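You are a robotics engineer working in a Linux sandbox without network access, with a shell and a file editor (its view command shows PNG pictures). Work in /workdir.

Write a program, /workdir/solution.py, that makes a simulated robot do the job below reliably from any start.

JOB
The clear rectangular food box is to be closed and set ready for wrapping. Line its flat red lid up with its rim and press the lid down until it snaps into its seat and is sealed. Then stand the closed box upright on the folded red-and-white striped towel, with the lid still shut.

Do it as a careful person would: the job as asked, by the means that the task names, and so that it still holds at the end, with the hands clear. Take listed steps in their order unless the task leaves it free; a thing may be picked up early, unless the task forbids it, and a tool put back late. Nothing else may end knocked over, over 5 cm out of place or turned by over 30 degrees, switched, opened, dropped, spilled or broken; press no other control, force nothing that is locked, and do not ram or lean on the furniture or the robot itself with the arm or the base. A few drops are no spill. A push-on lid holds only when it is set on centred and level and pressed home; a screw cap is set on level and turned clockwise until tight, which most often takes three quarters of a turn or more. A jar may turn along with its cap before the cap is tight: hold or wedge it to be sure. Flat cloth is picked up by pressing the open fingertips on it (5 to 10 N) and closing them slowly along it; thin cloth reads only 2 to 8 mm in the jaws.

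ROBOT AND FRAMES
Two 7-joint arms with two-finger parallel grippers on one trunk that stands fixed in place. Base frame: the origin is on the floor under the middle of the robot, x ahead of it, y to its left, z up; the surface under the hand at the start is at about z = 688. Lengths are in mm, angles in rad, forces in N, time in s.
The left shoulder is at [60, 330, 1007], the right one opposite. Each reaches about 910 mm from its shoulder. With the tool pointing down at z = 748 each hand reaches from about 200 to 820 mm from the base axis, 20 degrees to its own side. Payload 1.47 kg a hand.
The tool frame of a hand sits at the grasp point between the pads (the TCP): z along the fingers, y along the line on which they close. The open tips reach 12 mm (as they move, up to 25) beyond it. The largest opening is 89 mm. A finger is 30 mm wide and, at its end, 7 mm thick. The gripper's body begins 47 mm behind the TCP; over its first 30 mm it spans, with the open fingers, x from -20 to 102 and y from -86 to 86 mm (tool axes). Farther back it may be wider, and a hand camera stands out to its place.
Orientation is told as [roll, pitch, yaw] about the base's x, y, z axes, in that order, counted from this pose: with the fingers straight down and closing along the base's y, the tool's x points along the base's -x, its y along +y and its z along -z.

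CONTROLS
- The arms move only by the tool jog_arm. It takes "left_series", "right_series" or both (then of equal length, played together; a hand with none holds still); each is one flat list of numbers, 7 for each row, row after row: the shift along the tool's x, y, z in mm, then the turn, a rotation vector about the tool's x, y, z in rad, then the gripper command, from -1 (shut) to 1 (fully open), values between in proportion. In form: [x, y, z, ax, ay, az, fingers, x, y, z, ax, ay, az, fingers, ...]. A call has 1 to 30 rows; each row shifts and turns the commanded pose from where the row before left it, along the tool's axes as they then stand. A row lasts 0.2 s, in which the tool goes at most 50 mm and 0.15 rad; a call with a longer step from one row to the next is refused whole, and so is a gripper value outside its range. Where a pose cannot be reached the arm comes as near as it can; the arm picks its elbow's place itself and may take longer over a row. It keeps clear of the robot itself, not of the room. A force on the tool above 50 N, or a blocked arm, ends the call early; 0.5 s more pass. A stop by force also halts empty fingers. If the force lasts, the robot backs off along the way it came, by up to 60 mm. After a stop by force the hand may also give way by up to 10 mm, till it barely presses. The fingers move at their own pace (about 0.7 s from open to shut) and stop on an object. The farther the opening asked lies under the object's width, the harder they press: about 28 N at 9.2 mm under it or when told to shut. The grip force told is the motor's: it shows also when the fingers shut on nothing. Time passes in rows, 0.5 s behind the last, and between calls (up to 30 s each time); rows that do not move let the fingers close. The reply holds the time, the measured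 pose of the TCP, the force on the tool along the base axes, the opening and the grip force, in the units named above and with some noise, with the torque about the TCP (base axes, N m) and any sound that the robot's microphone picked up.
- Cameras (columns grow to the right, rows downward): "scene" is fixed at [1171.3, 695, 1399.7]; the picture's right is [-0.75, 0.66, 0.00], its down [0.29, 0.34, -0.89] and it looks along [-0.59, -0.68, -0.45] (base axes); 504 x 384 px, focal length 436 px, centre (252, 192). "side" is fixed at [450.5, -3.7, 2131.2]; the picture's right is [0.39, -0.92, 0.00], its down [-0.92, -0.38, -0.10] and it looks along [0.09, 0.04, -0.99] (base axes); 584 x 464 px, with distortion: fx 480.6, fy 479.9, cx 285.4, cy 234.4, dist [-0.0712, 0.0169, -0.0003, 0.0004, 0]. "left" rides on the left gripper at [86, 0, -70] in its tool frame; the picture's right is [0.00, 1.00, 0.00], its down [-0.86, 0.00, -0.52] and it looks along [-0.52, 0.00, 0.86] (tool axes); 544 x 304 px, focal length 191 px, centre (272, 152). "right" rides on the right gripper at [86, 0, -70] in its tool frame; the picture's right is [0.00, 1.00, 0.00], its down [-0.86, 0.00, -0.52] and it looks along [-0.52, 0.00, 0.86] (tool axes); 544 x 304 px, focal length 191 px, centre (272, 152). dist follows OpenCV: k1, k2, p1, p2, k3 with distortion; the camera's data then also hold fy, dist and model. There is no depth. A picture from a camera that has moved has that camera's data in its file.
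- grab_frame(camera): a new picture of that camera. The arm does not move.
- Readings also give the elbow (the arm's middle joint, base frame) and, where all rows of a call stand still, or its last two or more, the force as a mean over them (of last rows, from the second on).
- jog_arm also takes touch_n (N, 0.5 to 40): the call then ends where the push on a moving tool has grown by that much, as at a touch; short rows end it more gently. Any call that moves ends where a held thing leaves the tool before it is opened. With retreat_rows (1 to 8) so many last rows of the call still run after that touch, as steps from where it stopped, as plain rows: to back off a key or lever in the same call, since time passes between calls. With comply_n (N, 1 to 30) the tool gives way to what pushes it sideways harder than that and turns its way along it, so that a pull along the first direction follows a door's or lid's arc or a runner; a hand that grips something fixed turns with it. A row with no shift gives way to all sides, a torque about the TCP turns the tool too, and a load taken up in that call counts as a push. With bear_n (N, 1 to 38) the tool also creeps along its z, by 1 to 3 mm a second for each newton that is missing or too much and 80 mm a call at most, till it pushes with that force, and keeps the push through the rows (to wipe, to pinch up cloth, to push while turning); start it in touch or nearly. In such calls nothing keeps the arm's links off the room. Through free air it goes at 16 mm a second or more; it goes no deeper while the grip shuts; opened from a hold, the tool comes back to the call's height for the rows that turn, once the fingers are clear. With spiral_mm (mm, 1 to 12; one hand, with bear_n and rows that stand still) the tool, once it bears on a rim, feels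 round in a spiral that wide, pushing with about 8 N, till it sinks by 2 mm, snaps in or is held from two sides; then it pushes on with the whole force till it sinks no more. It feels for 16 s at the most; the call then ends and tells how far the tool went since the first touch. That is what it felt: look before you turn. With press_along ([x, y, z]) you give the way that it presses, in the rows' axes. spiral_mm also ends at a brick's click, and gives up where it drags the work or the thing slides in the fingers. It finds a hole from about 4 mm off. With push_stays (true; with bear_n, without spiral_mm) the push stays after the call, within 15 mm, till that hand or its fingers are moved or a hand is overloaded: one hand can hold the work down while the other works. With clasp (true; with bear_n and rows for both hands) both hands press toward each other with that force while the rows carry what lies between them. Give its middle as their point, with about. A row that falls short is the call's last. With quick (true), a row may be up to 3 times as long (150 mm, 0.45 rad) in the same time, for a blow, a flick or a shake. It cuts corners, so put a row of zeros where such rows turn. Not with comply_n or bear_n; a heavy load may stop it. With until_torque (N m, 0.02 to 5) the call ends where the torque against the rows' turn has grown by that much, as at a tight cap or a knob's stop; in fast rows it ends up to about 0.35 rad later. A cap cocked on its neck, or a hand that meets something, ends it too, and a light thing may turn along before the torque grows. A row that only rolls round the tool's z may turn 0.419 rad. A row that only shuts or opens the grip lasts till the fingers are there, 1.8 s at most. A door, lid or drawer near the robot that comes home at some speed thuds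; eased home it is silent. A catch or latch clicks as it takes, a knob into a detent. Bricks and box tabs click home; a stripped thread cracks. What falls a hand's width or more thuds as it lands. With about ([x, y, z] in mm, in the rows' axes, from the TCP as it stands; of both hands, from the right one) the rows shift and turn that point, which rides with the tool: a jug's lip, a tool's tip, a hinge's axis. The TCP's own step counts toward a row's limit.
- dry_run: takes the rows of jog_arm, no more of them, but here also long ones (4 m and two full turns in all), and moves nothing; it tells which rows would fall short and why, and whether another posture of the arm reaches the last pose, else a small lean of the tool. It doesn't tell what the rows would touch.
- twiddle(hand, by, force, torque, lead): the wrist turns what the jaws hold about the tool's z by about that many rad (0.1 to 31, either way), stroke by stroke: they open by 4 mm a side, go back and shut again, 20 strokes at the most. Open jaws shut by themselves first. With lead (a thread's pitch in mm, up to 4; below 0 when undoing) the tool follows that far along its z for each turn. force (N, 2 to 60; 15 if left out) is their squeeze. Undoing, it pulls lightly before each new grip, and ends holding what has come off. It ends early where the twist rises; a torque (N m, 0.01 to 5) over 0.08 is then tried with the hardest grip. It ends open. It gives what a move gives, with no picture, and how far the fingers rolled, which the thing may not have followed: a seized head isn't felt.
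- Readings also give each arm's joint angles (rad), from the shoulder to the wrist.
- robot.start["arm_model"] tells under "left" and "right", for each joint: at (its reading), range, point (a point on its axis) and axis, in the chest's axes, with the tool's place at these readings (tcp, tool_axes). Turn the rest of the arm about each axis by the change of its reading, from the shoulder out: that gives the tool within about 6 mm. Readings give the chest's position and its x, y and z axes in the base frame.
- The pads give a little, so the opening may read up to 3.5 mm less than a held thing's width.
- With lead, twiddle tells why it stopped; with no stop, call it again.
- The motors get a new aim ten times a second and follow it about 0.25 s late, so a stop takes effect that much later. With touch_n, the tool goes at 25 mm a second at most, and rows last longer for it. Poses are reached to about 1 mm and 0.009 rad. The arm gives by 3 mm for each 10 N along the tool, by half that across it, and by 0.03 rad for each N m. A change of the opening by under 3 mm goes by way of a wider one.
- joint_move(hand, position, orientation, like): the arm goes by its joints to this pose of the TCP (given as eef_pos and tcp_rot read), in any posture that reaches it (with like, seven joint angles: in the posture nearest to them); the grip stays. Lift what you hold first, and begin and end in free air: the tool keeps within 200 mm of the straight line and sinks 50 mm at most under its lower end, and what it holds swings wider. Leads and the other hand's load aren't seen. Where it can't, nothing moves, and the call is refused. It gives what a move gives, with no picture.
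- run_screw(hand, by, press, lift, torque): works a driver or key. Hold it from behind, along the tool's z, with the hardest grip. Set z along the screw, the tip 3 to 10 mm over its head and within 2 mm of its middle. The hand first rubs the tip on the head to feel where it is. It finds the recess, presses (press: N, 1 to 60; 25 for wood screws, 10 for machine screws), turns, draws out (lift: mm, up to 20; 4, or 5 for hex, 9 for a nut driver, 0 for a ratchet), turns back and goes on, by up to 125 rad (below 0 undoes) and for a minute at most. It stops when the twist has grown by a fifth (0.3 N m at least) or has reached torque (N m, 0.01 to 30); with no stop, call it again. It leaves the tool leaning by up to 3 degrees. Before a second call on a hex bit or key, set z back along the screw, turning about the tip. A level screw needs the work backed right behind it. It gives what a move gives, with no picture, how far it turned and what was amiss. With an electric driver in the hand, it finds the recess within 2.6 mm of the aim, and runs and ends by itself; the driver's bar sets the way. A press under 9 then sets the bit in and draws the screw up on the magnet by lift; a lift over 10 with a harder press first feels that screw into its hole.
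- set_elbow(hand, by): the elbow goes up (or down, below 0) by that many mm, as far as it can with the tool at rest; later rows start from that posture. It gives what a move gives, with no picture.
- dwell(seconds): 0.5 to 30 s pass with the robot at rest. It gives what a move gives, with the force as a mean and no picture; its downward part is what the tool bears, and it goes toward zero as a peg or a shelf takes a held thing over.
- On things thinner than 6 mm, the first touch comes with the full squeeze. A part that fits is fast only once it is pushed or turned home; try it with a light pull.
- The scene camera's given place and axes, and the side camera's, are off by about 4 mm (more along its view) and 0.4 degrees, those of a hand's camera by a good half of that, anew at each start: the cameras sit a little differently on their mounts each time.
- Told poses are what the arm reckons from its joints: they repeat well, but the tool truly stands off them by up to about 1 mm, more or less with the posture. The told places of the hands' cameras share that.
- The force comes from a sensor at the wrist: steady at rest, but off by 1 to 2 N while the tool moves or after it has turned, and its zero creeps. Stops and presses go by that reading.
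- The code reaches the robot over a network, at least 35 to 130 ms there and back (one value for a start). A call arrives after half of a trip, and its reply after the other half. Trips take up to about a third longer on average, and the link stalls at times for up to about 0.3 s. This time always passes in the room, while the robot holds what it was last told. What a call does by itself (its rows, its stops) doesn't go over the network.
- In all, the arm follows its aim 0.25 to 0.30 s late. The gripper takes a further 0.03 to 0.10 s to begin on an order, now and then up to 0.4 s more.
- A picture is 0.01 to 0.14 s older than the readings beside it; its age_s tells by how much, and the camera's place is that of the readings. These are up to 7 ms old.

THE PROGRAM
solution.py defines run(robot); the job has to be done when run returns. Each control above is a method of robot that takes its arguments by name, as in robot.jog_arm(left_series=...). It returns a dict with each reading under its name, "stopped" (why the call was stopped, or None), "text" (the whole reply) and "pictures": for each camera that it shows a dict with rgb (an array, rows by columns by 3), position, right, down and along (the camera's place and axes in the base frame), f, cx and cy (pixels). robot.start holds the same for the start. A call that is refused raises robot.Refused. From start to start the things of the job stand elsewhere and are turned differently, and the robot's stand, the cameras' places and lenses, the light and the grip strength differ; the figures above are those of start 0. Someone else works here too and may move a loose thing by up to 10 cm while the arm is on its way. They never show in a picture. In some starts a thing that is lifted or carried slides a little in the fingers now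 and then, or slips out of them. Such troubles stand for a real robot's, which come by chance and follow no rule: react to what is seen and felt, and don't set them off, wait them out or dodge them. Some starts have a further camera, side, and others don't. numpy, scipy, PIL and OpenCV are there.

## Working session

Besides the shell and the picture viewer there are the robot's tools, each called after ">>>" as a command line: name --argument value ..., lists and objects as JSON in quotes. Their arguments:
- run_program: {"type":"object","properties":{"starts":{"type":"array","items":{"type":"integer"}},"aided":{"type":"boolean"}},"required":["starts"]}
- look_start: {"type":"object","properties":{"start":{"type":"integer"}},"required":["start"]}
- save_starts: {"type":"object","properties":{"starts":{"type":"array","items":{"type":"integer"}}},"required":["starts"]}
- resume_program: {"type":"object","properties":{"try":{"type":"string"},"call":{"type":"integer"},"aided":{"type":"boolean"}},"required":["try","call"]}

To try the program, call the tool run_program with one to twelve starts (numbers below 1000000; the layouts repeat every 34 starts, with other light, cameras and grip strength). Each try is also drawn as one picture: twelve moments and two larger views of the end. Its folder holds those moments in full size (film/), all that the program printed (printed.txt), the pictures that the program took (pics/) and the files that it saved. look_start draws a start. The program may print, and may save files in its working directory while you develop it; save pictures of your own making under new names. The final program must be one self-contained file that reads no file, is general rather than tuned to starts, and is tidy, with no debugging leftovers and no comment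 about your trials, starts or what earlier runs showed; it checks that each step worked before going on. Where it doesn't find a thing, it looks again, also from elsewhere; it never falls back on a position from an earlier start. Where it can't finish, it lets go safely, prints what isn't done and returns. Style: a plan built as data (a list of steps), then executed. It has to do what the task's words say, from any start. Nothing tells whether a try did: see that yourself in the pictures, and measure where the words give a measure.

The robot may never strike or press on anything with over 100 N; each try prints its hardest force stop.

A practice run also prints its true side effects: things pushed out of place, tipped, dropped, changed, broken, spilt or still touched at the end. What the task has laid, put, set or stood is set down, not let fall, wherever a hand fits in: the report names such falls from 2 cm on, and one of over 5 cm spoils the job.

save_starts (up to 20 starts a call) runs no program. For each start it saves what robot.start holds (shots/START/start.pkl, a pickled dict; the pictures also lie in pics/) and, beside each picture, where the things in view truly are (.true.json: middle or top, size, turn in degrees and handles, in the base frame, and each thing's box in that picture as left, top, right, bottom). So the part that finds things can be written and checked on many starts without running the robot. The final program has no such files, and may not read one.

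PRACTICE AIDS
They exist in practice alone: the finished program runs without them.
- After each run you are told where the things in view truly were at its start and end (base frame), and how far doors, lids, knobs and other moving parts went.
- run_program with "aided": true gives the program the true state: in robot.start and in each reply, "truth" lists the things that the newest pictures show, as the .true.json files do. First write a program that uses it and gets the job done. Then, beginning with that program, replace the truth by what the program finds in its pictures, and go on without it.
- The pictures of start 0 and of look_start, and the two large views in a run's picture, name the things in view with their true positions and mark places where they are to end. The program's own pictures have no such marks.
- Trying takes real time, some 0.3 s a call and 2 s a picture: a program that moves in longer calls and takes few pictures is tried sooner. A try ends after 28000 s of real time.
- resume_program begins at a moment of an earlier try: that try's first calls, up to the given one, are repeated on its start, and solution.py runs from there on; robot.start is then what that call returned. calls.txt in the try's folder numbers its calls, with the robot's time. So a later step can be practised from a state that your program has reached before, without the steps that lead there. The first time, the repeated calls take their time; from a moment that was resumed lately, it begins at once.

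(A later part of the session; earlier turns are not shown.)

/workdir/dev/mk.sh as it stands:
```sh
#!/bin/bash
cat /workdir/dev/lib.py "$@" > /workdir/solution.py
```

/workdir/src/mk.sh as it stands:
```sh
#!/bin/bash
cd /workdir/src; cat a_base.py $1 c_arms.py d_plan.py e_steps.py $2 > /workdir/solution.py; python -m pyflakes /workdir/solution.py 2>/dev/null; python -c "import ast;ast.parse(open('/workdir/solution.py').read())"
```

View /workdir/dev/v.png

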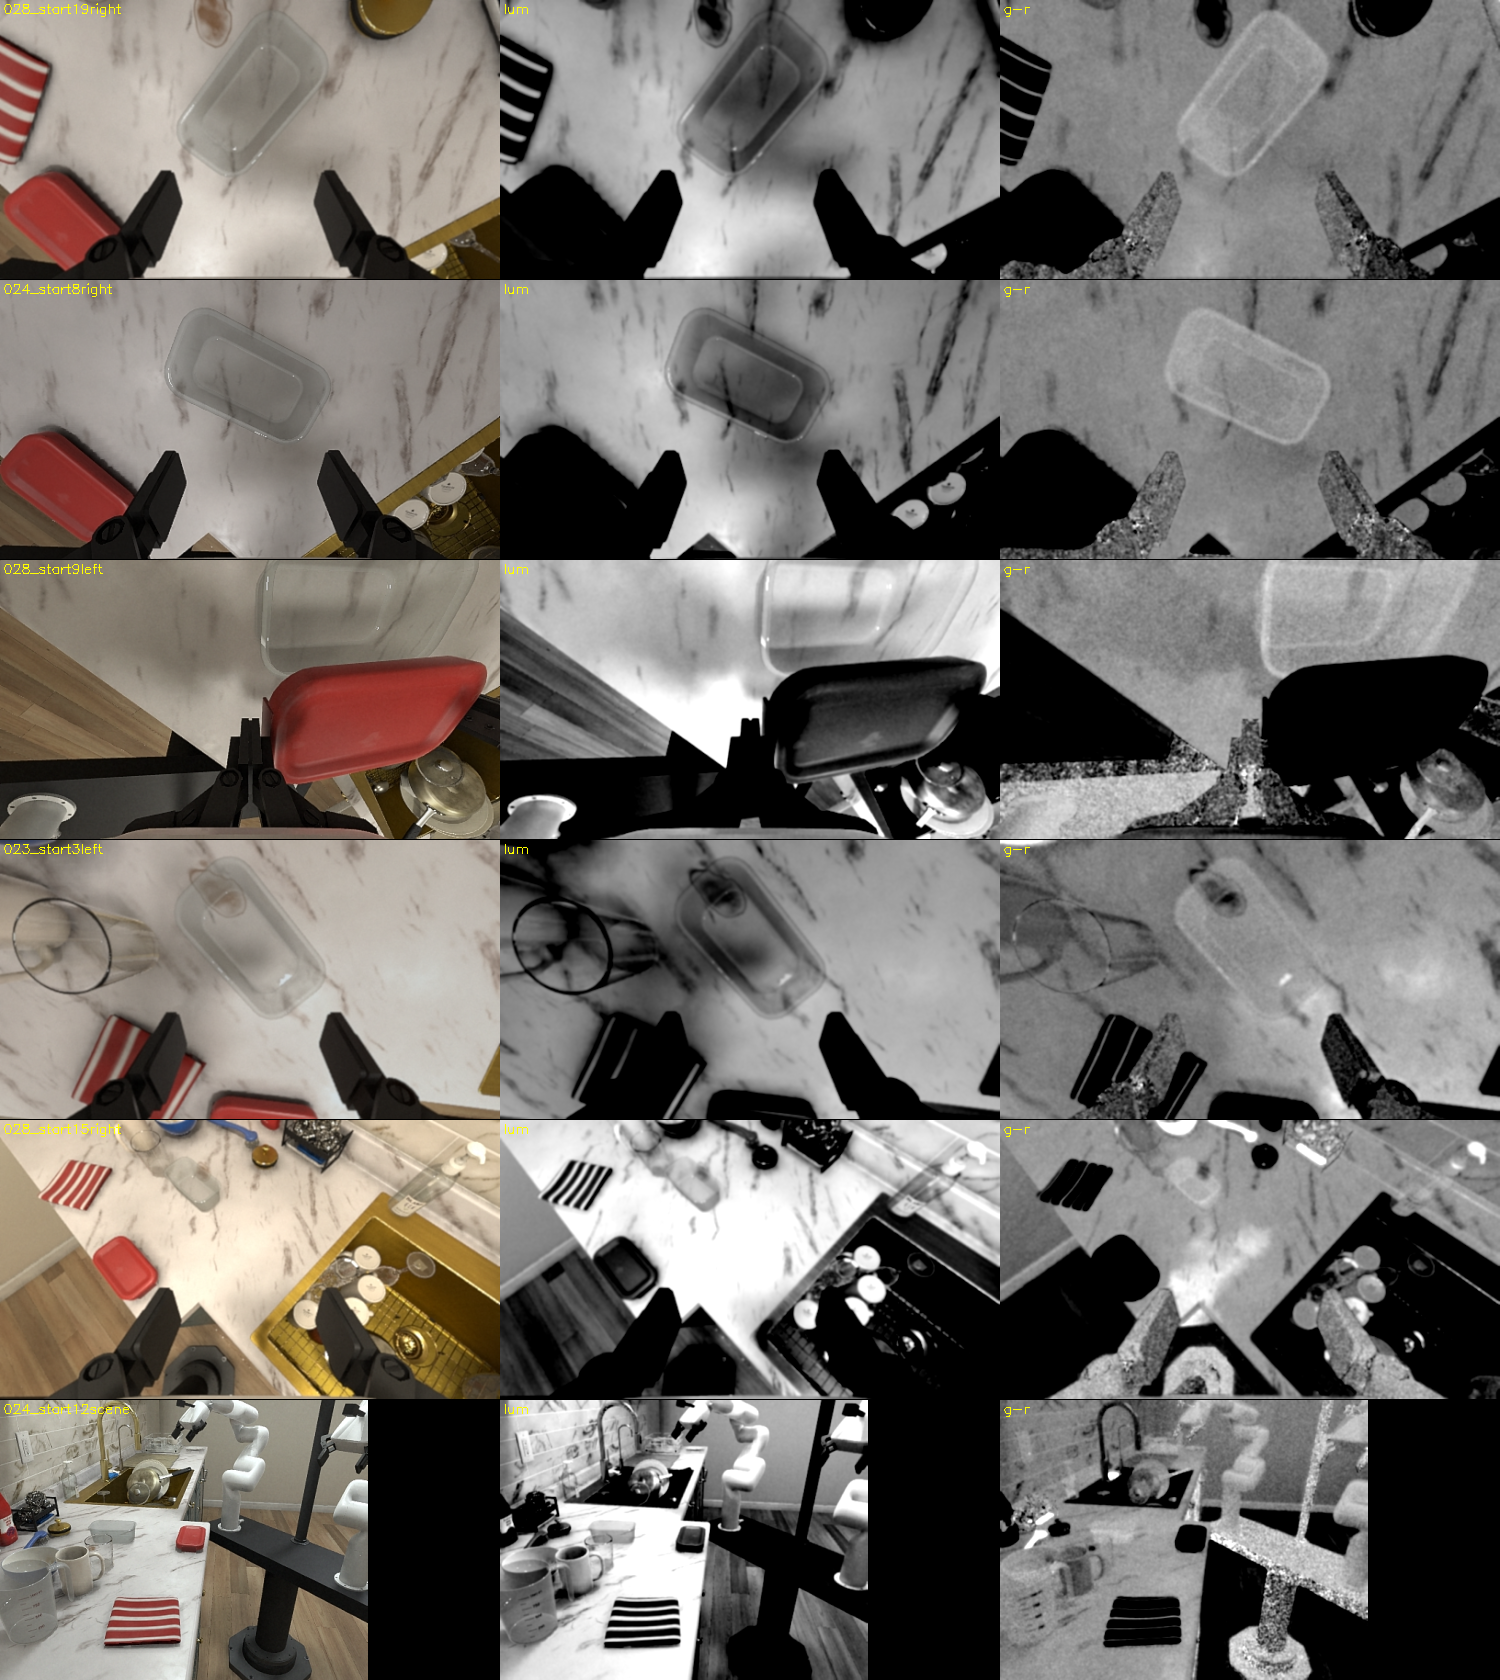

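```bash
cd /workdir && wc -l src/*.py && cat src/a_base.py src/b_aided.py src/z_debug.py mk.sh
```

```text
  160 src/a_base.py
   45 src/b_aided.py
  188 src/c_arms.py
  196 src/d_plan.py
  448 src/e_steps.py
   31 src/z_debug.py
 1068 total
"""Close the clear food box with its red lid and stand it on the striped towel.

The lid is wider than a gripper opens, so both hands clasp it by its ends. The open box is first
slid to a place that both arms reach. The closed box is carried by its body, under the lid's skirt.
Poses are 4 x 4 matrices (mm); a thing's frame lies under its middle, with x along its long side.
"""
import itertools
import math
from collections import namedtuple

import cv2
import numpy as np
from scipy.spatial.transform import Rotation

HANDS = ("left", "right")
DEG = math.pi / 180

Size = namedtuple("Size", "length width height corner")
BOX = Size(162, 90, 61, 21)         # at the rim
LID = Size(170, 98, 27, 25)         # standing on its two end tabs
TOWEL = Size(161, 161, 17, 6)
TAB_DROP = 10                       # how far the tabs hang below the lid's skirt
SEAT = 40.5                         # height of the shut lid's frame over the box's
PANEL = 23                          # height of the lid's sunken middle in its own frame

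OPEN = 89                           # the jaws' widest opening
TIP = 24                            # shut fingertips reach this far past the TCP


class Setback(Exception):
    """A step did not work, or things are not as it expected."""


# ---------------------------------------------------------------------------------------- geometry

def shift(x=0.0, y=0.0, z=0.0):
    offset = np.stack(np.broadcast_arrays(x, y, z), -1)
    pose = np.tile(np.eye(4), offset.shape[:-1] + (1, 1))
    pose[..., :3, 3] = offset
    return pose


def turn(axis, angle):
    i, j = {"x": (1, 2), "y": (2, 0), "z": (0, 1)}[axis]
    pose = np.tile(np.eye(4), np.shape(angle) + (1, 1))
    pose[..., i, i] = pose[..., j, j] = np.cos(angle)
    pose[..., j, i], pose[..., i, j] = np.sin(angle), -np.sin(angle)
    return pose


def place(x, y, z, yaw):
    return shift(x, y, z) @ turn("z", yaw)


def at(pose):
    return pose[..., :3, 3]


def yaw_of(pose):
    return np.arctan2(pose[..., 1, 0], pose[..., 0, 0])


def tilt_of(pose):
    return math.acos(min(1.0, pose[2, 2]))


def levelled(pose, z):
    return place(pose[..., 0, 3], pose[..., 1, 3], z, yaw_of(pose))


def leftward(pose):
    """The same place of a symmetric thing, with its x axis pointing to the robot's left."""
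    return pose @ turn("z", np.where(pose[..., 1, 0] < 0, math.pi, 0.0))


def facing(pose, like):
    """The same place of a symmetric thing, turned end for end if that is nearer to `like`."""
    return pose @ turn("z", math.pi * (pose[:3, 0] @ like[:3, 0] < 0))


def wrap(angle, period=2 * math.pi):
    return (angle + period / 2) % period - period / 2


def apart(a, b):
    """Level distance between two poses."""
    return np.linalg.norm(at(a)[..., :2] - at(b)[..., :2], axis=-1)


def drift(a, b):
    """About how far the ends of the box or the lid move from one pose to the other."""
    return apart(a, b) + LID.length / 2 * abs(wrap(yaw_of(a) - yaw_of(b), math.pi))


def between(a, b, share):
    """The level pose that share of the way from a to b."""
    point = at(a) + share * (at(b) - at(a))
    return place(*np.moveaxis(point, -1, 0), yaw_of(a) + share * wrap(yaw_of(b) - yaw_of(a)))


def apply(pose, points):
    return points @ np.swapaxes(pose[..., :3, :3], -1, -2) + at(pose)[..., None, :]


def outline(size, z=0.0, inset=0.0, step=6.0):
    """Evenly spaced points round a thing's rounded rectangle, anticlockwise."""
    angle = np.concatenate([np.linspace(k, k + 1, 12) for k in range(4)]) * math.pi / 2
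    signs = np.repeat([[1, 1], [-1, 1], [-1, -1], [1, -1]], 12, 0)
    points = (signs * (np.array(size[:2]) / 2 - size.corner)
              + (size.corner - inset) * np.c_[np.cos(angle), np.sin(angle)])
    points = resample(points, step)
    return np.c_[points, np.full(len(points), z)]


def resample(loop, step):
    closed = np.vstack([loop, loop[:1]])
    run = np.r_[0, np.cumsum(np.linalg.norm(np.diff(closed[:, :2], axis=0), axis=1))]
    marks = np.linspace(0, run[-1], max(8, round(run[-1] / step)), endpoint=False)
    return np.stack([np.interp(marks, run, column) for column in closed.T], 1)


def outside(points, pose, size):
    """Level distance of the points from a thing's outline, below zero within it."""
    local = (points[..., :2] - pose[:2, 3]) @ pose[:2, :2]
    over = np.abs(local) - (np.array(size[:2]) / 2 - size.corner)
    return np.linalg.norm(over.clip(0), axis=-1) + over.max(-1).clip(None, 0) - size.corner


# ------------------------------------------------------------------------------------------- grips

DOWN = np.diag([-1.0, 1.0, -1.0, 1.0])      # the tool at roll, pitch and yaw zero
AHEAD = turn("z", math.pi) @ DOWN           # fingers down, camera toward +x
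WALL_LEAN = 6 * DEG                         # the box's walls taper by this much
BODY_GRIP = shift(-57, 0, 23.5) @ AHEAD @ turn("y", 67 * DEG)


def face_grip(facing, distance, along, z, outward, side, lean):
    """The tool from above at an upright face of a thing, closing across that face. The wrist leans
    off the face by `outward`, and by `lean` away from the camera, which is on the given side."""
    return (turn("z", facing) @ shift(distance, along, z) @ turn("y", outward)
            @ turn("z", side * math.pi / 2) @ AHEAD @ turn("y", lean))


def wall_grip(wall, along, side, lean, tip=0.0):
    """A pinch on one of the open box's four walls; `tip` leans it further, for more reach."""
    distance = np.where(wall % 2, BOX.width, BOX.length) / 2 - 5
    return face_grip(wall * math.pi / 2, distance, along, BOX.height - 1, WALL_LEAN + tip, side, lean)


def clasp_grip(hand, lean, gap=0.0, z=0.0):
    """Shut fingers that bear with their step on the lid's tab, both cameras on its -y side."""
    facing, side = (0.0, -1) if hand == "left" else (math.pi, 1)
    return face_grip(facing, LID.length / 2 + gap, 0, 21 + z, 13 * DEG, side, lean) @ shift(0, 13 * side, -14)


def backed(pose, distance):
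    """The tool drawn back along its own axis."""
    return pose @ shift(z=-distance)


import pickle
np.set_printoptions(precision=1, suppress=True, linewidth=170)
NAMES = {'lid': 'lid', 'box': 'food box', 'towel': 'folded tea towel'}
class Eyes:
    def __init__(self, rig):
        self.rig = rig; self.truth = {t['name']: t for t in rig.now['truth']}; self.log = []
        self.fixed = [c for c in rig.now['pictures'] if c not in HANDS]
        self.mounts = {}
        for hand in HANDS:
            pic, back = rig.now['pictures'][hand], np.linalg.inv(rig.pose(hand))
            self.mounts[hand] = (apply(back, np.array([pic['position']]))[0], back[:3, :3] @ pic['along'])
    def take(self, hands):
        pics = {}
        for c in list(hands) + self.fixed:
            rep = self.rig.call('grab_frame', camera=c); pics[c] = rep['pictures'][c]
            for t in rep['truth']: self.truth[t['name']] = t
        return pics
    def true(self, name):
        t = self.truth[NAMES[name]]
        z = {'lid': t['centre'][2] - 18.5, 'box': t['centre'][2] - 30.5, 'towel': 910}[name]
        pose = place(*t['centre'], t['yaw'] * DEG)
        axis = np.array([1.0, 0, 0])
        if name == 'lid' and 'food box' in self.truth:
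            up = np.subtract(t['centre'], self.truth['food box']['centre'])
            if np.linalg.norm(up) < 40 and np.hypot(*up[:2]) > 0: axis = pose[:3, :3].T @ np.array([-up[1], up[0], 0]) / np.hypot(*up[:2])
        tilt = np.eye(4); tilt[:3, :3] = Rotation.from_rotvec(axis * t['tilt'] * DEG * (t['tilt'] > 2)).as_matrix()
        return pose @ tilt @ shift(z=z - t['centre'][2])
    def note(self, what, pics, job, before=None):
        rec = dict(what=what, pics=pics, truth={k: self.truth.get(v) for k, v in NAMES.items()}, before=before, holding=job.holding, clock=self.rig.now['clock'],
                   hands={h: (self.rig.pose(h), self.rig.width(h)) for h in HANDS})
        self.log.append(0); pickle.dump(rec, open('look%03d.pkl' % len(self.log), 'wb'))
        print('         ', len(self.log), what, [(k, t['centre'], t['yaw'], t['tilt']) for k, t in rec['truth'].items() if t and (k == what or what == 'survey')], 'w', [self.rig.width(h) for h in HANDS], self.rig.sounds)
    def find(self, name, pics, before, job):
        self.note(name, pics, job, before)
        if name == 'lid' and job.holding == 'lid' and apart(self.true(name), before) > 30: return before
        return facing(self.true(name), before)
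    def survey(self, pics, job):
        self.note('survey', pics, job)
        if job.lid_home is not None and not job.sealed() and self.truth['lid']['centre'][2] > 990: job.box = self.true('box'); job.lid = job.lid_home; return True
        if any(v not in self.truth for v in NAMES.values()): return False
        job.counter = job.counter or 910
        job.lid, job.box, job.towel = self.true('lid'), self.true('box'), self.true('towel')
        return True




_call = Rig.call
def _logged(self, control, **a):
    import traceback
    self.count = getattr(self, 'count', 0) + 1
    where = [f.name for f in traceback.extract_stack()[:-1] if f.name not in ('call', 'play', '<module>', 'run', '_run_code', '_run_module_as_main')][-4:]
    try:
        reply = _call(self, control, **a)
    except Exception as e:
        open('log.txt', 'a').write('%d %s REFUSED %s %s\n' % (self.count, control, where, e)); raise
    with open('log.txt', 'a') as f:
        if control == 'grab_frame':
            f.write('%d grab %s\n' % (self.count, a['camera']))
        else:
            opts = {k: (len(v) // 7 if k.endswith('series') else v) for k, v in a.items() if k not in ('about', 'like', 'position', 'orientation')}
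            f.write('%d t=%.1f %s %s %s\n' % (self.count, reply['clock'], control, '>'.join(where), opts))
            for h in HANDS:
                if h + '_series' in a or a.get('hand') == h:
                    f.write('      %-5s p %s r %s F %s T %s w %.1f g %.0f q %s\n' % (h, np.round(reply[h + '_eef_pos'], 1).tolist(), np.round(np.degrees(reply[h + '_tcp_rot']), 1).tolist(), reply[h + '_wrist_force'], reply[h + '_torque'], reply[h + '_width'], reply[h + '_gripper_force'], np.round(reply[h + '_joint angles'], 2).tolist()))
            f.write('      truth %s\n' % [(t['name'][:6], t['centre'], t['yaw'], t['tilt']) for t in reply.get('truth', []) if t['name'] in ('lid', 'food box')])
            for line in reply['text'].splitlines():
                if not line.startswith(('left_', 'right_', 'clock', 'chest')) and 'joints allow' not in line: f.write('      | %s\n' % line[:300])
    return reply
Rig.call = _logged

import builtins
def print(*a):
    text = ' '.join(map(str, a))
    open('notes.txt', 'a').write(text + '\n'); open('log.txt', 'a').write('## ' + text + '\n')
    if 'setback' in text or 'one:' in text: builtins.print(text.strip())cat: mk.sh: No such file or directory
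```

```bash
cd /workdir && cat src/c_arms.py src/d_plan.py
```

```text
# -------------------------------------------------------------------------------------------- arms

class Chain:
    """One arm's kinematics in the base frame, for many postures at once."""

    def __init__(self, model, chest, chest_axes):
        to_base = np.array(chest_axes, float)
        self.zero = np.array(model["at"], float)
        self.low, self.high = np.array(model["range"], float).T
        self.low[3], self.high[3] = 0.55, 2.8           # the elbow neither stretched nor folded
        self.low[5] = 0.2                               # the wrist bent, always the same way
        self.points = np.array(model["point"]) @ to_base + chest
        self.axes = np.array(model["axis"]) @ to_base
        self.axes /= np.linalg.norm(self.axes, axis=1, keepdims=True)
        self.cross = np.cross(np.eye(3), self.axes[:, None])
        self.tool = shift(*np.array(model["tcp"]) @ to_base + chest)
        self.tool[:3, :3] = Rotation.from_matrix((np.array(model["tool_axes"]) @ to_base).T).as_matrix()
        self.shoulder = shift(*self.points[0])

    def forward(self, q):
        """The tool's poses, and each joint's place and axis."""
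        angle = (q - self.zero)[..., None, None]
        turns = np.eye(3) + np.sin(angle) * self.cross + (1 - np.cos(angle)) * (self.cross @ self.cross)
        moved = shift(np.zeros(len(q)))
        points, axes = np.empty((2, len(q), 7, 3))
        for i in range(7):
            points[:, i] = moved[:, :3, :3] @ self.points[i] + at(moved)
            axes[:, i] = moved[:, :3, :3] @ self.axes[i]
            moved[:, :3, :3] = moved[:, :3, :3] @ turns[:, i]
            moved[:, :3, 3] = points[:, i] - moved[:, :3, :3] @ self.points[i]
        return moved @ self.tool, points, axes

    def guess(self, poses):
        wrist = at(backed(poses, 200)) - at(self.shoulder)
        q = np.tile([0, 0.1, 0, 1.7, 0, 1.5, 0], (len(poses), 1))
        q[:, 0] = np.arctan2(wrist[:, 1], wrist[:, 0])
        rest = np.linalg.inv(self.forward(q)[0]) @ poses
        q[:, 6] = np.arctan2(rest[:, 1, 0] - rest[:, 0, 1], rest[:, 0, 0] + rest[:, 1, 1])
        return q

    def solve(self, poses, seed=None, floor=-math.inf):
        """Elbow-up postures for the poses and the room they leave, in rad to the nearest joint
        limit; below zero where a pose is out of reach or the wrist would touch the floor level."""
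        q = self.guess(poses) if seed is None else seed.copy()
        todo = np.arange(len(q))
        for _ in range(25):
            tool, points, axes = self.forward(q[todo])
            twist = poses[todo, :3, :3] @ np.swapaxes(tool[:, :3, :3], 1, 2)
            miss = np.c_[(at(poses[todo]) - at(tool)) / 300, Rotation.from_matrix(twist).as_rotvec()]
            columns = np.concatenate([np.cross(axes, at(tool)[:, None] - points) / 300, axes], 2)
            columns[:, 2] = 0
            damped = np.swapaxes(columns, 1, 2) @ columns + 2e-3 * np.eye(6)
            step = (columns @ np.linalg.solve(damped, miss[..., None]))[..., 0]
            q[todo] += step / np.maximum(1, np.abs(step).max(1, keepdims=True) / 0.4)
            todo = todo[np.linalg.norm(miss, axis=1) > 4e-3]
            if not len(todo):
                break
        if seed is None:
            q[:, 6] = wrap(q[:, 6])
        room = np.minimum(q - self.low, self.high - q).min(1)
        _, points, axes = self.forward(q)
        wrist = np.minimum(points[:, 5, 2], points[:, 5, 2] + 60 * axes[:, 5, 2]) - 45
        room = np.minimum(room, (wrist - floor) / 100)
        room[todo] = -1
        return q, room

    def room(self, path, floor=-math.inf):
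        """The least room along a path, given as a list of equally shaped arrays of poses."""
        path = np.broadcast_arrays(*path)
        least = np.full(path[0].shape[:-2], math.inf).ravel()
        alive, q = np.arange(len(least)), None
        for poses in path:
            if len(alive):
                q, room = self.solve(poses.reshape(-1, 4, 4)[alive], q, floor)
                least[alive] = np.minimum(least[alive], room)
                alive, q = alive[room > 0], q[room > 0]
        return least.reshape(path[0].shape[:-2])


class Rig:
    """The robot's controls in terms of poses, with the latest readings."""

    def __init__(self, robot):
        self.robot = robot
        self.now = dict(robot.start)
        self.chains = {hand: Chain(self.now["arm_model"][hand], self.now["chest position"], self.now["chest axes"])
                       for hand in HANDS}
        self.opening = {hand: self.width(hand) for hand in HANDS}
        self.sounds = []

    def call(self, control, **arguments):
        reply = getattr(self.robot, control)(**arguments)
        self.now.update(reply)
        self.sounds += [line for line in reply["text"].splitlines() if line.startswith("heard")]
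        return reply

    def pose(self, hand):
        pose = shift(*self.now[hand + "_eef_pos"])
        pose[:3, :3] = Rotation.from_euler("xyz", self.now[hand + "_tcp_rot"]).as_matrix()
        return pose @ DOWN

    def width(self, hand):
        return self.now[hand + "_width"]

    def force(self, hand):
        return np.array(self.now[hand + "_wrist_force"])

    def command(self, hand):
        return min(1.0, 2 * self.opening[hand] / OPEN - 1)

    def rows(self, paths, step, about=None):
        """Each hand's rows through its poses, all hands reaching their n-th pose together."""
        poses = {hand: self.pose(hand) for hand in paths}
        points = {hand: np.r_[0.0, 0, 0, 1] if about is None else np.linalg.solve(pose, np.r_[about, 1])
                  for hand, pose in poses.items()}
        rows = {hand: [] for hand in paths}
        for goals in zip(*paths.values()):
            legs = {hand: ((goal - poses[hand])[:3] @ points[hand],
                           Rotation.from_matrix(poses[hand][:3, :3].T @ goal[:3, :3]).as_rotvec())
                    for hand, goal in zip(paths, goals)}
            count = math.ceil(max(max(np.linalg.norm(way) / step, np.linalg.norm(twist) / min(0.14, step / 120), 1)
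                                  for way, twist in legs.values()))
            for (hand, (way, twist)), goal in zip(legs.items(), goals):
                for k in range(count):
                    axes = poses[hand][:3, :3] @ Rotation.from_rotvec(twist * k / count).as_matrix()
                    rows[hand].append([*way @ axes / count, *twist / count, self.command(hand)])
                poses[hand] = goal
        return rows

    def play(self, rows, **options):
        """Run the rows; False if the robot ended them early."""
        for first in range(0, len(next(iter(rows.values()))), 30):
            series = {hand + "_series": np.ravel(part[first:first + 30]).tolist() for hand, part in rows.items()}
            reply = self.call("jog_arm", **series, **options)
            if reply["stopped"]:
                return False
        return True

    def still(self, hand, count):
        return [[0.0] * 6 + [self.command(hand)]] * count

    def miss(self, hand, goal):
        return np.linalg.norm(at(backed(self.pose(hand), 100)) - at(backed(goal, 100)))

    def move(self, paths, step=40):
        """Take the hands through their poses, `step` mm a row, and check that they arrive."""
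        if not self.play(self.rows(paths, step)):
            raise Setback("a move was stopped: %s" % self.now["stopped"])
        for tolerance in (2.5, 8):
            late = {hand: path[-1:] for hand, path in paths.items() if self.miss(hand, path[-1]) > tolerance}
            if late and (tolerance == 8 or not self.play(self.rows(late, step))):
                raise Setback("the %s hand did not get to its place" % next(iter(late)))

    def feel(self, paths, step=5, touch=3):
        """Move gently; True if a hand touched something on the way."""
        return not self.play(self.rows(paths, step), touch_n=touch)

    def travel(self, goals):
        """Straight through free air, each wrist turning the way round that its joints allow."""
        shares = np.linspace(0, 1, 7)[1:, None]
        paths = {}
        for hand, goal in goals.items():
            chain, start = self.chains[hand], at(self.pose(hand))
            q = np.array(self.now[hand + "_joint angles"])
            path = chain.forward(q + shares * (chain.solve(goal[None])[0] - q))[0]
            path[:, :3, 3] = start + shares * (at(goal) - start)
            paths[hand] = [*path[:-1], goal]
        self.move(paths, 48)

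    def swing(self, hand, goal):
        """Go by the joints, into the elbow-up posture."""
        like = self.chains[hand].solve(goal[None])[0][0]
        angles = Rotation.from_matrix((goal @ DOWN)[:3, :3]).as_euler("xyz")
        self.call("joint_move", hand=hand, position=at(goal).tolist(), orientation=angles.tolist(), like=like.tolist())
        if self.miss(hand, goal) > 15:
            raise Setback("the %s arm did not get into its posture" % hand)

    def fingers(self, hand, opening):
        self.opening[hand] = opening
        self.play({hand: self.still(hand, 2)})

    def clasp(self, paths, middle, step):
        """Carry what lies between the hands, pressing on it from both sides."""
        rows = {hand: part + self.still(hand, 2) for hand, part in self.rows(paths, step, middle).items()}
        about = np.linalg.solve(self.pose("right"), np.r_[middle, 1])[:3]
        return self.play(rows, clasp=True, bear_n=15, about=about.tolist())


# ---------------------------------------------------------------------------------------- planning

LID_LIFT = BOX.height + 12          # the carried lid's tabs clear the rim
BOX_LIFT = TOWEL.height + 15        # the carried box clears the towel
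PEEP = shift(0, 75, LID_LIFT)       # from here, beside the box, the clasping hands' cameras see its rim
NUDGE = shift(6, 14, SEAT + 1.5)    # seating the lid pushes the box about this far
HEEL = np.array([[x, y, 0] for x in (-150, -200) for y in (-22, 22)])      # in the gripped box's frame
REACH_IN = 75                       # the body grip is entered from this far back


def options(*choices):
    """All combinations of the choices, one array for each."""
    return np.array(list(itertools.product(*choices)), float).T


def strain(room):
    """The cost of a posture with that much room."""
    return np.where(room > 0.03, 150 * (0.45 - room).clip(0), math.inf)


def best(costs):
    """Along the first axis: the cheapest option's index and its cost."""
    return costs.argmin(0), costs.min(0)


def plan_clasp(chains, lid, boxes):
    """For each place of the box, each hand's lean for taking the lid there, and the cost."""
    lid, boxes = leftward(lid), leftward(boxes)
    lifted = levelled(lid, boxes[0, 2, 3] + LID_LIFT)
    path = [lid, lifted, between(lifted, boxes @ PEEP, 0.5), boxes @ PEEP, boxes @ shift(-8, -7, LID_LIFT),
            boxes @ NUDGE, boxes @ NUDGE @ shift(z=45)]
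    leans = np.array([0, 12, 24, -8]) * DEG
    chosen, total = {}, 0
    for hand in HANDS:
        grips = clasp_grip(hand, leans)[:, None]
        room = chains[hand].room([lid @ clasp_grip(hand, leans, 20, 75)[:, None]] + [pose @ grips for pose in path])
        index, cost = best(strain(room) + np.abs(leans[:, None]) / DEG / 2)
        chosen[hand], total = leans[index], total + cost
    return chosen, total + 0.1 * np.abs(yaw_of(boxes) - yaw_of(lid)) / DEG


def plan_press(chains, lids):
    """For each place of the seated lid: the hand and the pose that touch its middle, and the cost."""
    poses, costs = [], []
    for hand in HANDS:
        out = at(lids) - at(chains[hand].shoulder)
        poses.append(place(*at(lids).T, np.arctan2(out[:, 1], out[:, 0])) @ shift(z=PANEL + TIP) @ AHEAD)
        costs.append(strain(chains[hand].room([backed(poses[-1], 40), poses[-1]])))
    index, cost = best(np.array(costs))
    return index, np.array(poses)[index, np.arange(len(lids))], cost


def carry_path(boxes, towel, cleared, swivel):
    """The closed box's poses to the towel. It goes by way of `cleared`, the place that the lid has
    left, since that is known to be free."""
    lifted = levelled(boxes, towel[2, 3] + BOX_LIFT)
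    goal = place(*at(towel), yaw_of(boxes) + swivel) @ shift(z=TOWEL.height)
    detour = np.where(apart(boxes, towel) > TOWEL.length, 0.6, 0.0)[..., None]
    corner = lifted.copy()
    corner[..., :2, 3] += detour * (at(cleared) - at(boxes))[..., :2]
    over = levelled(goal, towel[2, 3] + BOX_LIFT)
    return [lifted, corner, between(corner, over, 0.5), over, goal]


def nearest_hand(chains, thing):
    return min(HANDS, key=lambda hand: apart(chains[hand].shoulder, thing))


def plan_carry(chains, boxes, towel, cleared):
    """For each place of the closed box, gripped at its -x end by the hand on the towel's side: the
    turn on the way to the towel, and the cost. The wrist runs low in this grip, so it is kept from
    going much further out than the box, among the other things on the counter."""
    swivels = np.arange(-45, 46, 15) * DEG
    path = [boxes] + carry_path(boxes, towel, cleared, swivels[:, None])
    tools = [backed(boxes @ BODY_GRIP, REACH_IN)] + [pose @ BODY_GRIP for pose in path]
    room = chains[nearest_hand(chains, towel)].room(tools + [backed(tools[-1], REACH_IN)], towel[2, 3] + 10)
    beyond = np.maximum(*(apart(pose @ shift(-330), np.eye(4)) - apart(pose, np.eye(4)) for pose in (boxes, path[-1])))
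    risk = np.where(beyond < 140, 0.1 * beyond.clip(0), math.inf)
    index, cost = best(strain(room) + risk + np.abs(swivels[:, None]) / DEG / 10)
    return swivels[index], np.where(heel_is_clear(boxes, towel), cost, math.inf)


def heel_is_clear(boxes, towel):
    """Whether the gripper's heel, which hangs low in the body grip, stays off the towel."""
    raised = boxes[..., 2, 3] > towel[2, 3] + TOWEL.height / 2
    return raised | (outside(apply(boxes, HEEL), towel, TOWEL).min(-1) > 5)


def plan_drag(chains, box, towel, cleared):
    """The hand, its pose on the lid and a place, toward `cleared`, where the closed box can be gripped."""
    share, spin = options((0.2, 0.35, 0.5, 0.65, 0.8), np.arange(0, 360, 15) * DEG)
    goals = box @ turn("z", spin)
    goals[:, :2, 3] += np.outer(share, at(cleared) - at(box))[:, :2]
    cost = plan_carry(chains, goals, towel, cleared)[1] + 40 * share + 0.3 * np.abs(wrap(spin, math.pi)) / DEG
    cost[outside(apply(goals, outline(BOX)), towel, TOWEL).min(-1) < 10] = math.inf
    goal = facing(goals[cost.argmin()], box)
    side, lean = options((-1, 1), np.array([0, 15]) * DEG)
    grips = shift(z=SEAT + PANEL + 16) @ turn("z", side * math.pi / 2) @ AHEAD @ turn("y", lean)
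    path = [box @ shift(z=50), box, between(box, goal, 0.5), goal, goal @ shift(z=50)]
    costs = np.array([strain(chains[hand].room([pose @ grips for pose in path])) + lean / DEG for hand in HANDS])
    if not np.isfinite(cost.min() + costs.min()):
        raise Setback("the closed box is out of reach")
    hand, index = np.unravel_index(costs.argmin(), costs.shape)
    return HANDS[hand], grips[index], goal


def clearance(boxes, lid, towel):
    """How far the box keeps from the towel, the lid and the fingers that will clasp the lid."""
    rim = apply(boxes, outline(BOX, step=15))
    fingers = Size(LID.length + 80, 30, 0, 5)
    return np.min([outside(rim, *other).min(-1) for other in ((lid, LID), (lid, fingers), (towel, TOWEL))], 0)


def workable(chains, boxes, lid, towel):
    """The cost of closing the box at each of these places and carrying it off by its -x end."""
    closed = boxes.copy()
    closed[:, :2, 3] = at(leftward(boxes) @ NUDGE)[:, :2]
    cost = np.where(heel_is_clear(closed, towel) & (clearance(closed, lid, towel) > 4), 0.0, math.inf)
    for part in (lambda some: plan_press(chains, closed[some] @ shift(z=SEAT)),
                 lambda some: plan_carry(chains, closed[some], towel, lid),
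                 lambda some: plan_clasp(chains, lid, boxes[some])):
        alive = np.isfinite(cost)
        if alive.any():
            cost[alive] += part(alive)[-1]
    return cost


def slide_path(box, goals, lid, spin):
    """The open box's poses to each goal: it does its turning while still clear of the lid."""
    away = at(goals) - at(lid)
    spare = (165 / np.linalg.norm(away, axis=-1, keepdims=True) - 1).clip(0)
    way = at(goals) + spare * away - at(box)
    path = [place(*np.moveaxis(at(box) + share * way, -1, 0), yaw_of(box) + share ** 1.5 * spin)
            for share in np.linspace(0, 1, 7)[1:]]
    return path + [place(*np.moveaxis(at(goals), -1, 0), yaw_of(box) + spin)]


def work_place(chains, box, lid, towel):
    """The best place for closing the box, on the free stretch between the lid and the box."""
    way = at(box) - at(lid)
    along, across, yaw = options(range(100, 221, 15), range(-75, 76, 25), np.arange(0, 360, 10) * DEG)
    spots = at(place(*at(lid), math.atan2(way[1], way[0])) @ shift(along, across))
    goals = place(spots[:, 0], spots[:, 1], box[2, 3], yaw)
    spin = wrap(yaw - yaw_of(box), math.pi)
    free = np.min([clearance(pose, lid, towel) for pose in slide_path(box, goals, lid, spin)[1:]], 0)
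    keep = (free > 8) & (clearance(goals, lid, towel) > 18)
    cost = workable(chains, goals[keep], lid, towel) + 0.3 * np.abs(across[keep]) + 0.1 * along[keep]
    if not np.isfinite(cost).any():
        raise Setback("no place for the box suits both arms")
    return goals[keep][cost.argmin()]


def plan_slide(chains, box, goal, lid):
    """The hand, the pinch (as taken and as carried) and the box's path to the goal. Where no pinch
    lasts all the way, the path leaves some of the turning to a second pinch."""
    wall, along, side, lean, tip = options(range(4), (0, -40, 40), (-1, 1), np.array([0, 12, 24, 34]) * DEG,
                                           np.array([0, 10, 20]) * DEG)
    keep = (wall % 2 == 1) | (along == 0)
    wall, along, side, lean, tip = (values[keep] for values in (wall, along, side, lean, tip))
    taken, carried = wall_grip(wall, along, side, lean, tip), wall_grip(wall, along, side, lean)
    effort = 0.5 * lean / DEG + 3 * tip / DEG + 0.1 * np.abs(along) + 12 * (wall % 2 == 0)
    spin = wrap(yaw_of(goal) - yaw_of(box), math.pi)
    plans = []
    for hand, share in itertools.product(HANDS, (1, 0.5, 0)):
        path = slide_path(box, goal, lid, share * spin)[:None if share == 1 else -1]
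        tools = [backed(box @ taken, 60), box @ taken, path[0] @ taken, path[1] @ taken]
        tools += [pose @ carried for pose in path[2:]]
        index, cost = best(strain(chains[hand].room(tools + [backed(tools[-1], 60)])) + effort + 150 * (1 - share))
        plans.append((cost, hand, taken[index], carried[index], path))
    cost, *plan = min(plans, key=lambda entry: entry[0])
    if not np.isfinite(cost):
        raise Setback("the box is out of reach")
    return plan


def plan_view(chains, mounts, thing):
    """The hand and the pose from which its camera looks down on a thing best."""
    back, height, slant = options((0, 60, 120, 180, 260, -50), (240, 300), np.array([0, 30, -30]) * DEG)
    plans = []
    for hand in HANDS:
        out = at(thing) - at(chains[hand].shoulder)
        eye, along = mounts[hand]
        lean = np.arctan2(back, height - BOX.height) + math.atan2(-along[0], along[2]) - 12 * DEG
        poses = (place(*at(thing), math.atan2(out[1], out[0]) + slant) @ shift(-back, 0, height)
                 @ AHEAD @ turn("y", lean) @ shift(*-eye))
        low = poses[:, 2, 3] < thing[2, 3] + 140
        index, cost = best(strain(chains[hand].room([poses])) + 0.2 * np.abs(back) + 0.1 * height
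                           + 10 * np.abs(slant) + np.where(low, math.inf, 0))
        cost += 100 * (hand != nearest_hand(chains, thing))
        plans.append((cost, hand, poses[index]))
    cost, *plan = min(plans, key=lambda entry: entry[0])
    if not np.isfinite(cost):
        raise Setback("no hand can look at that place")
    return plan
```

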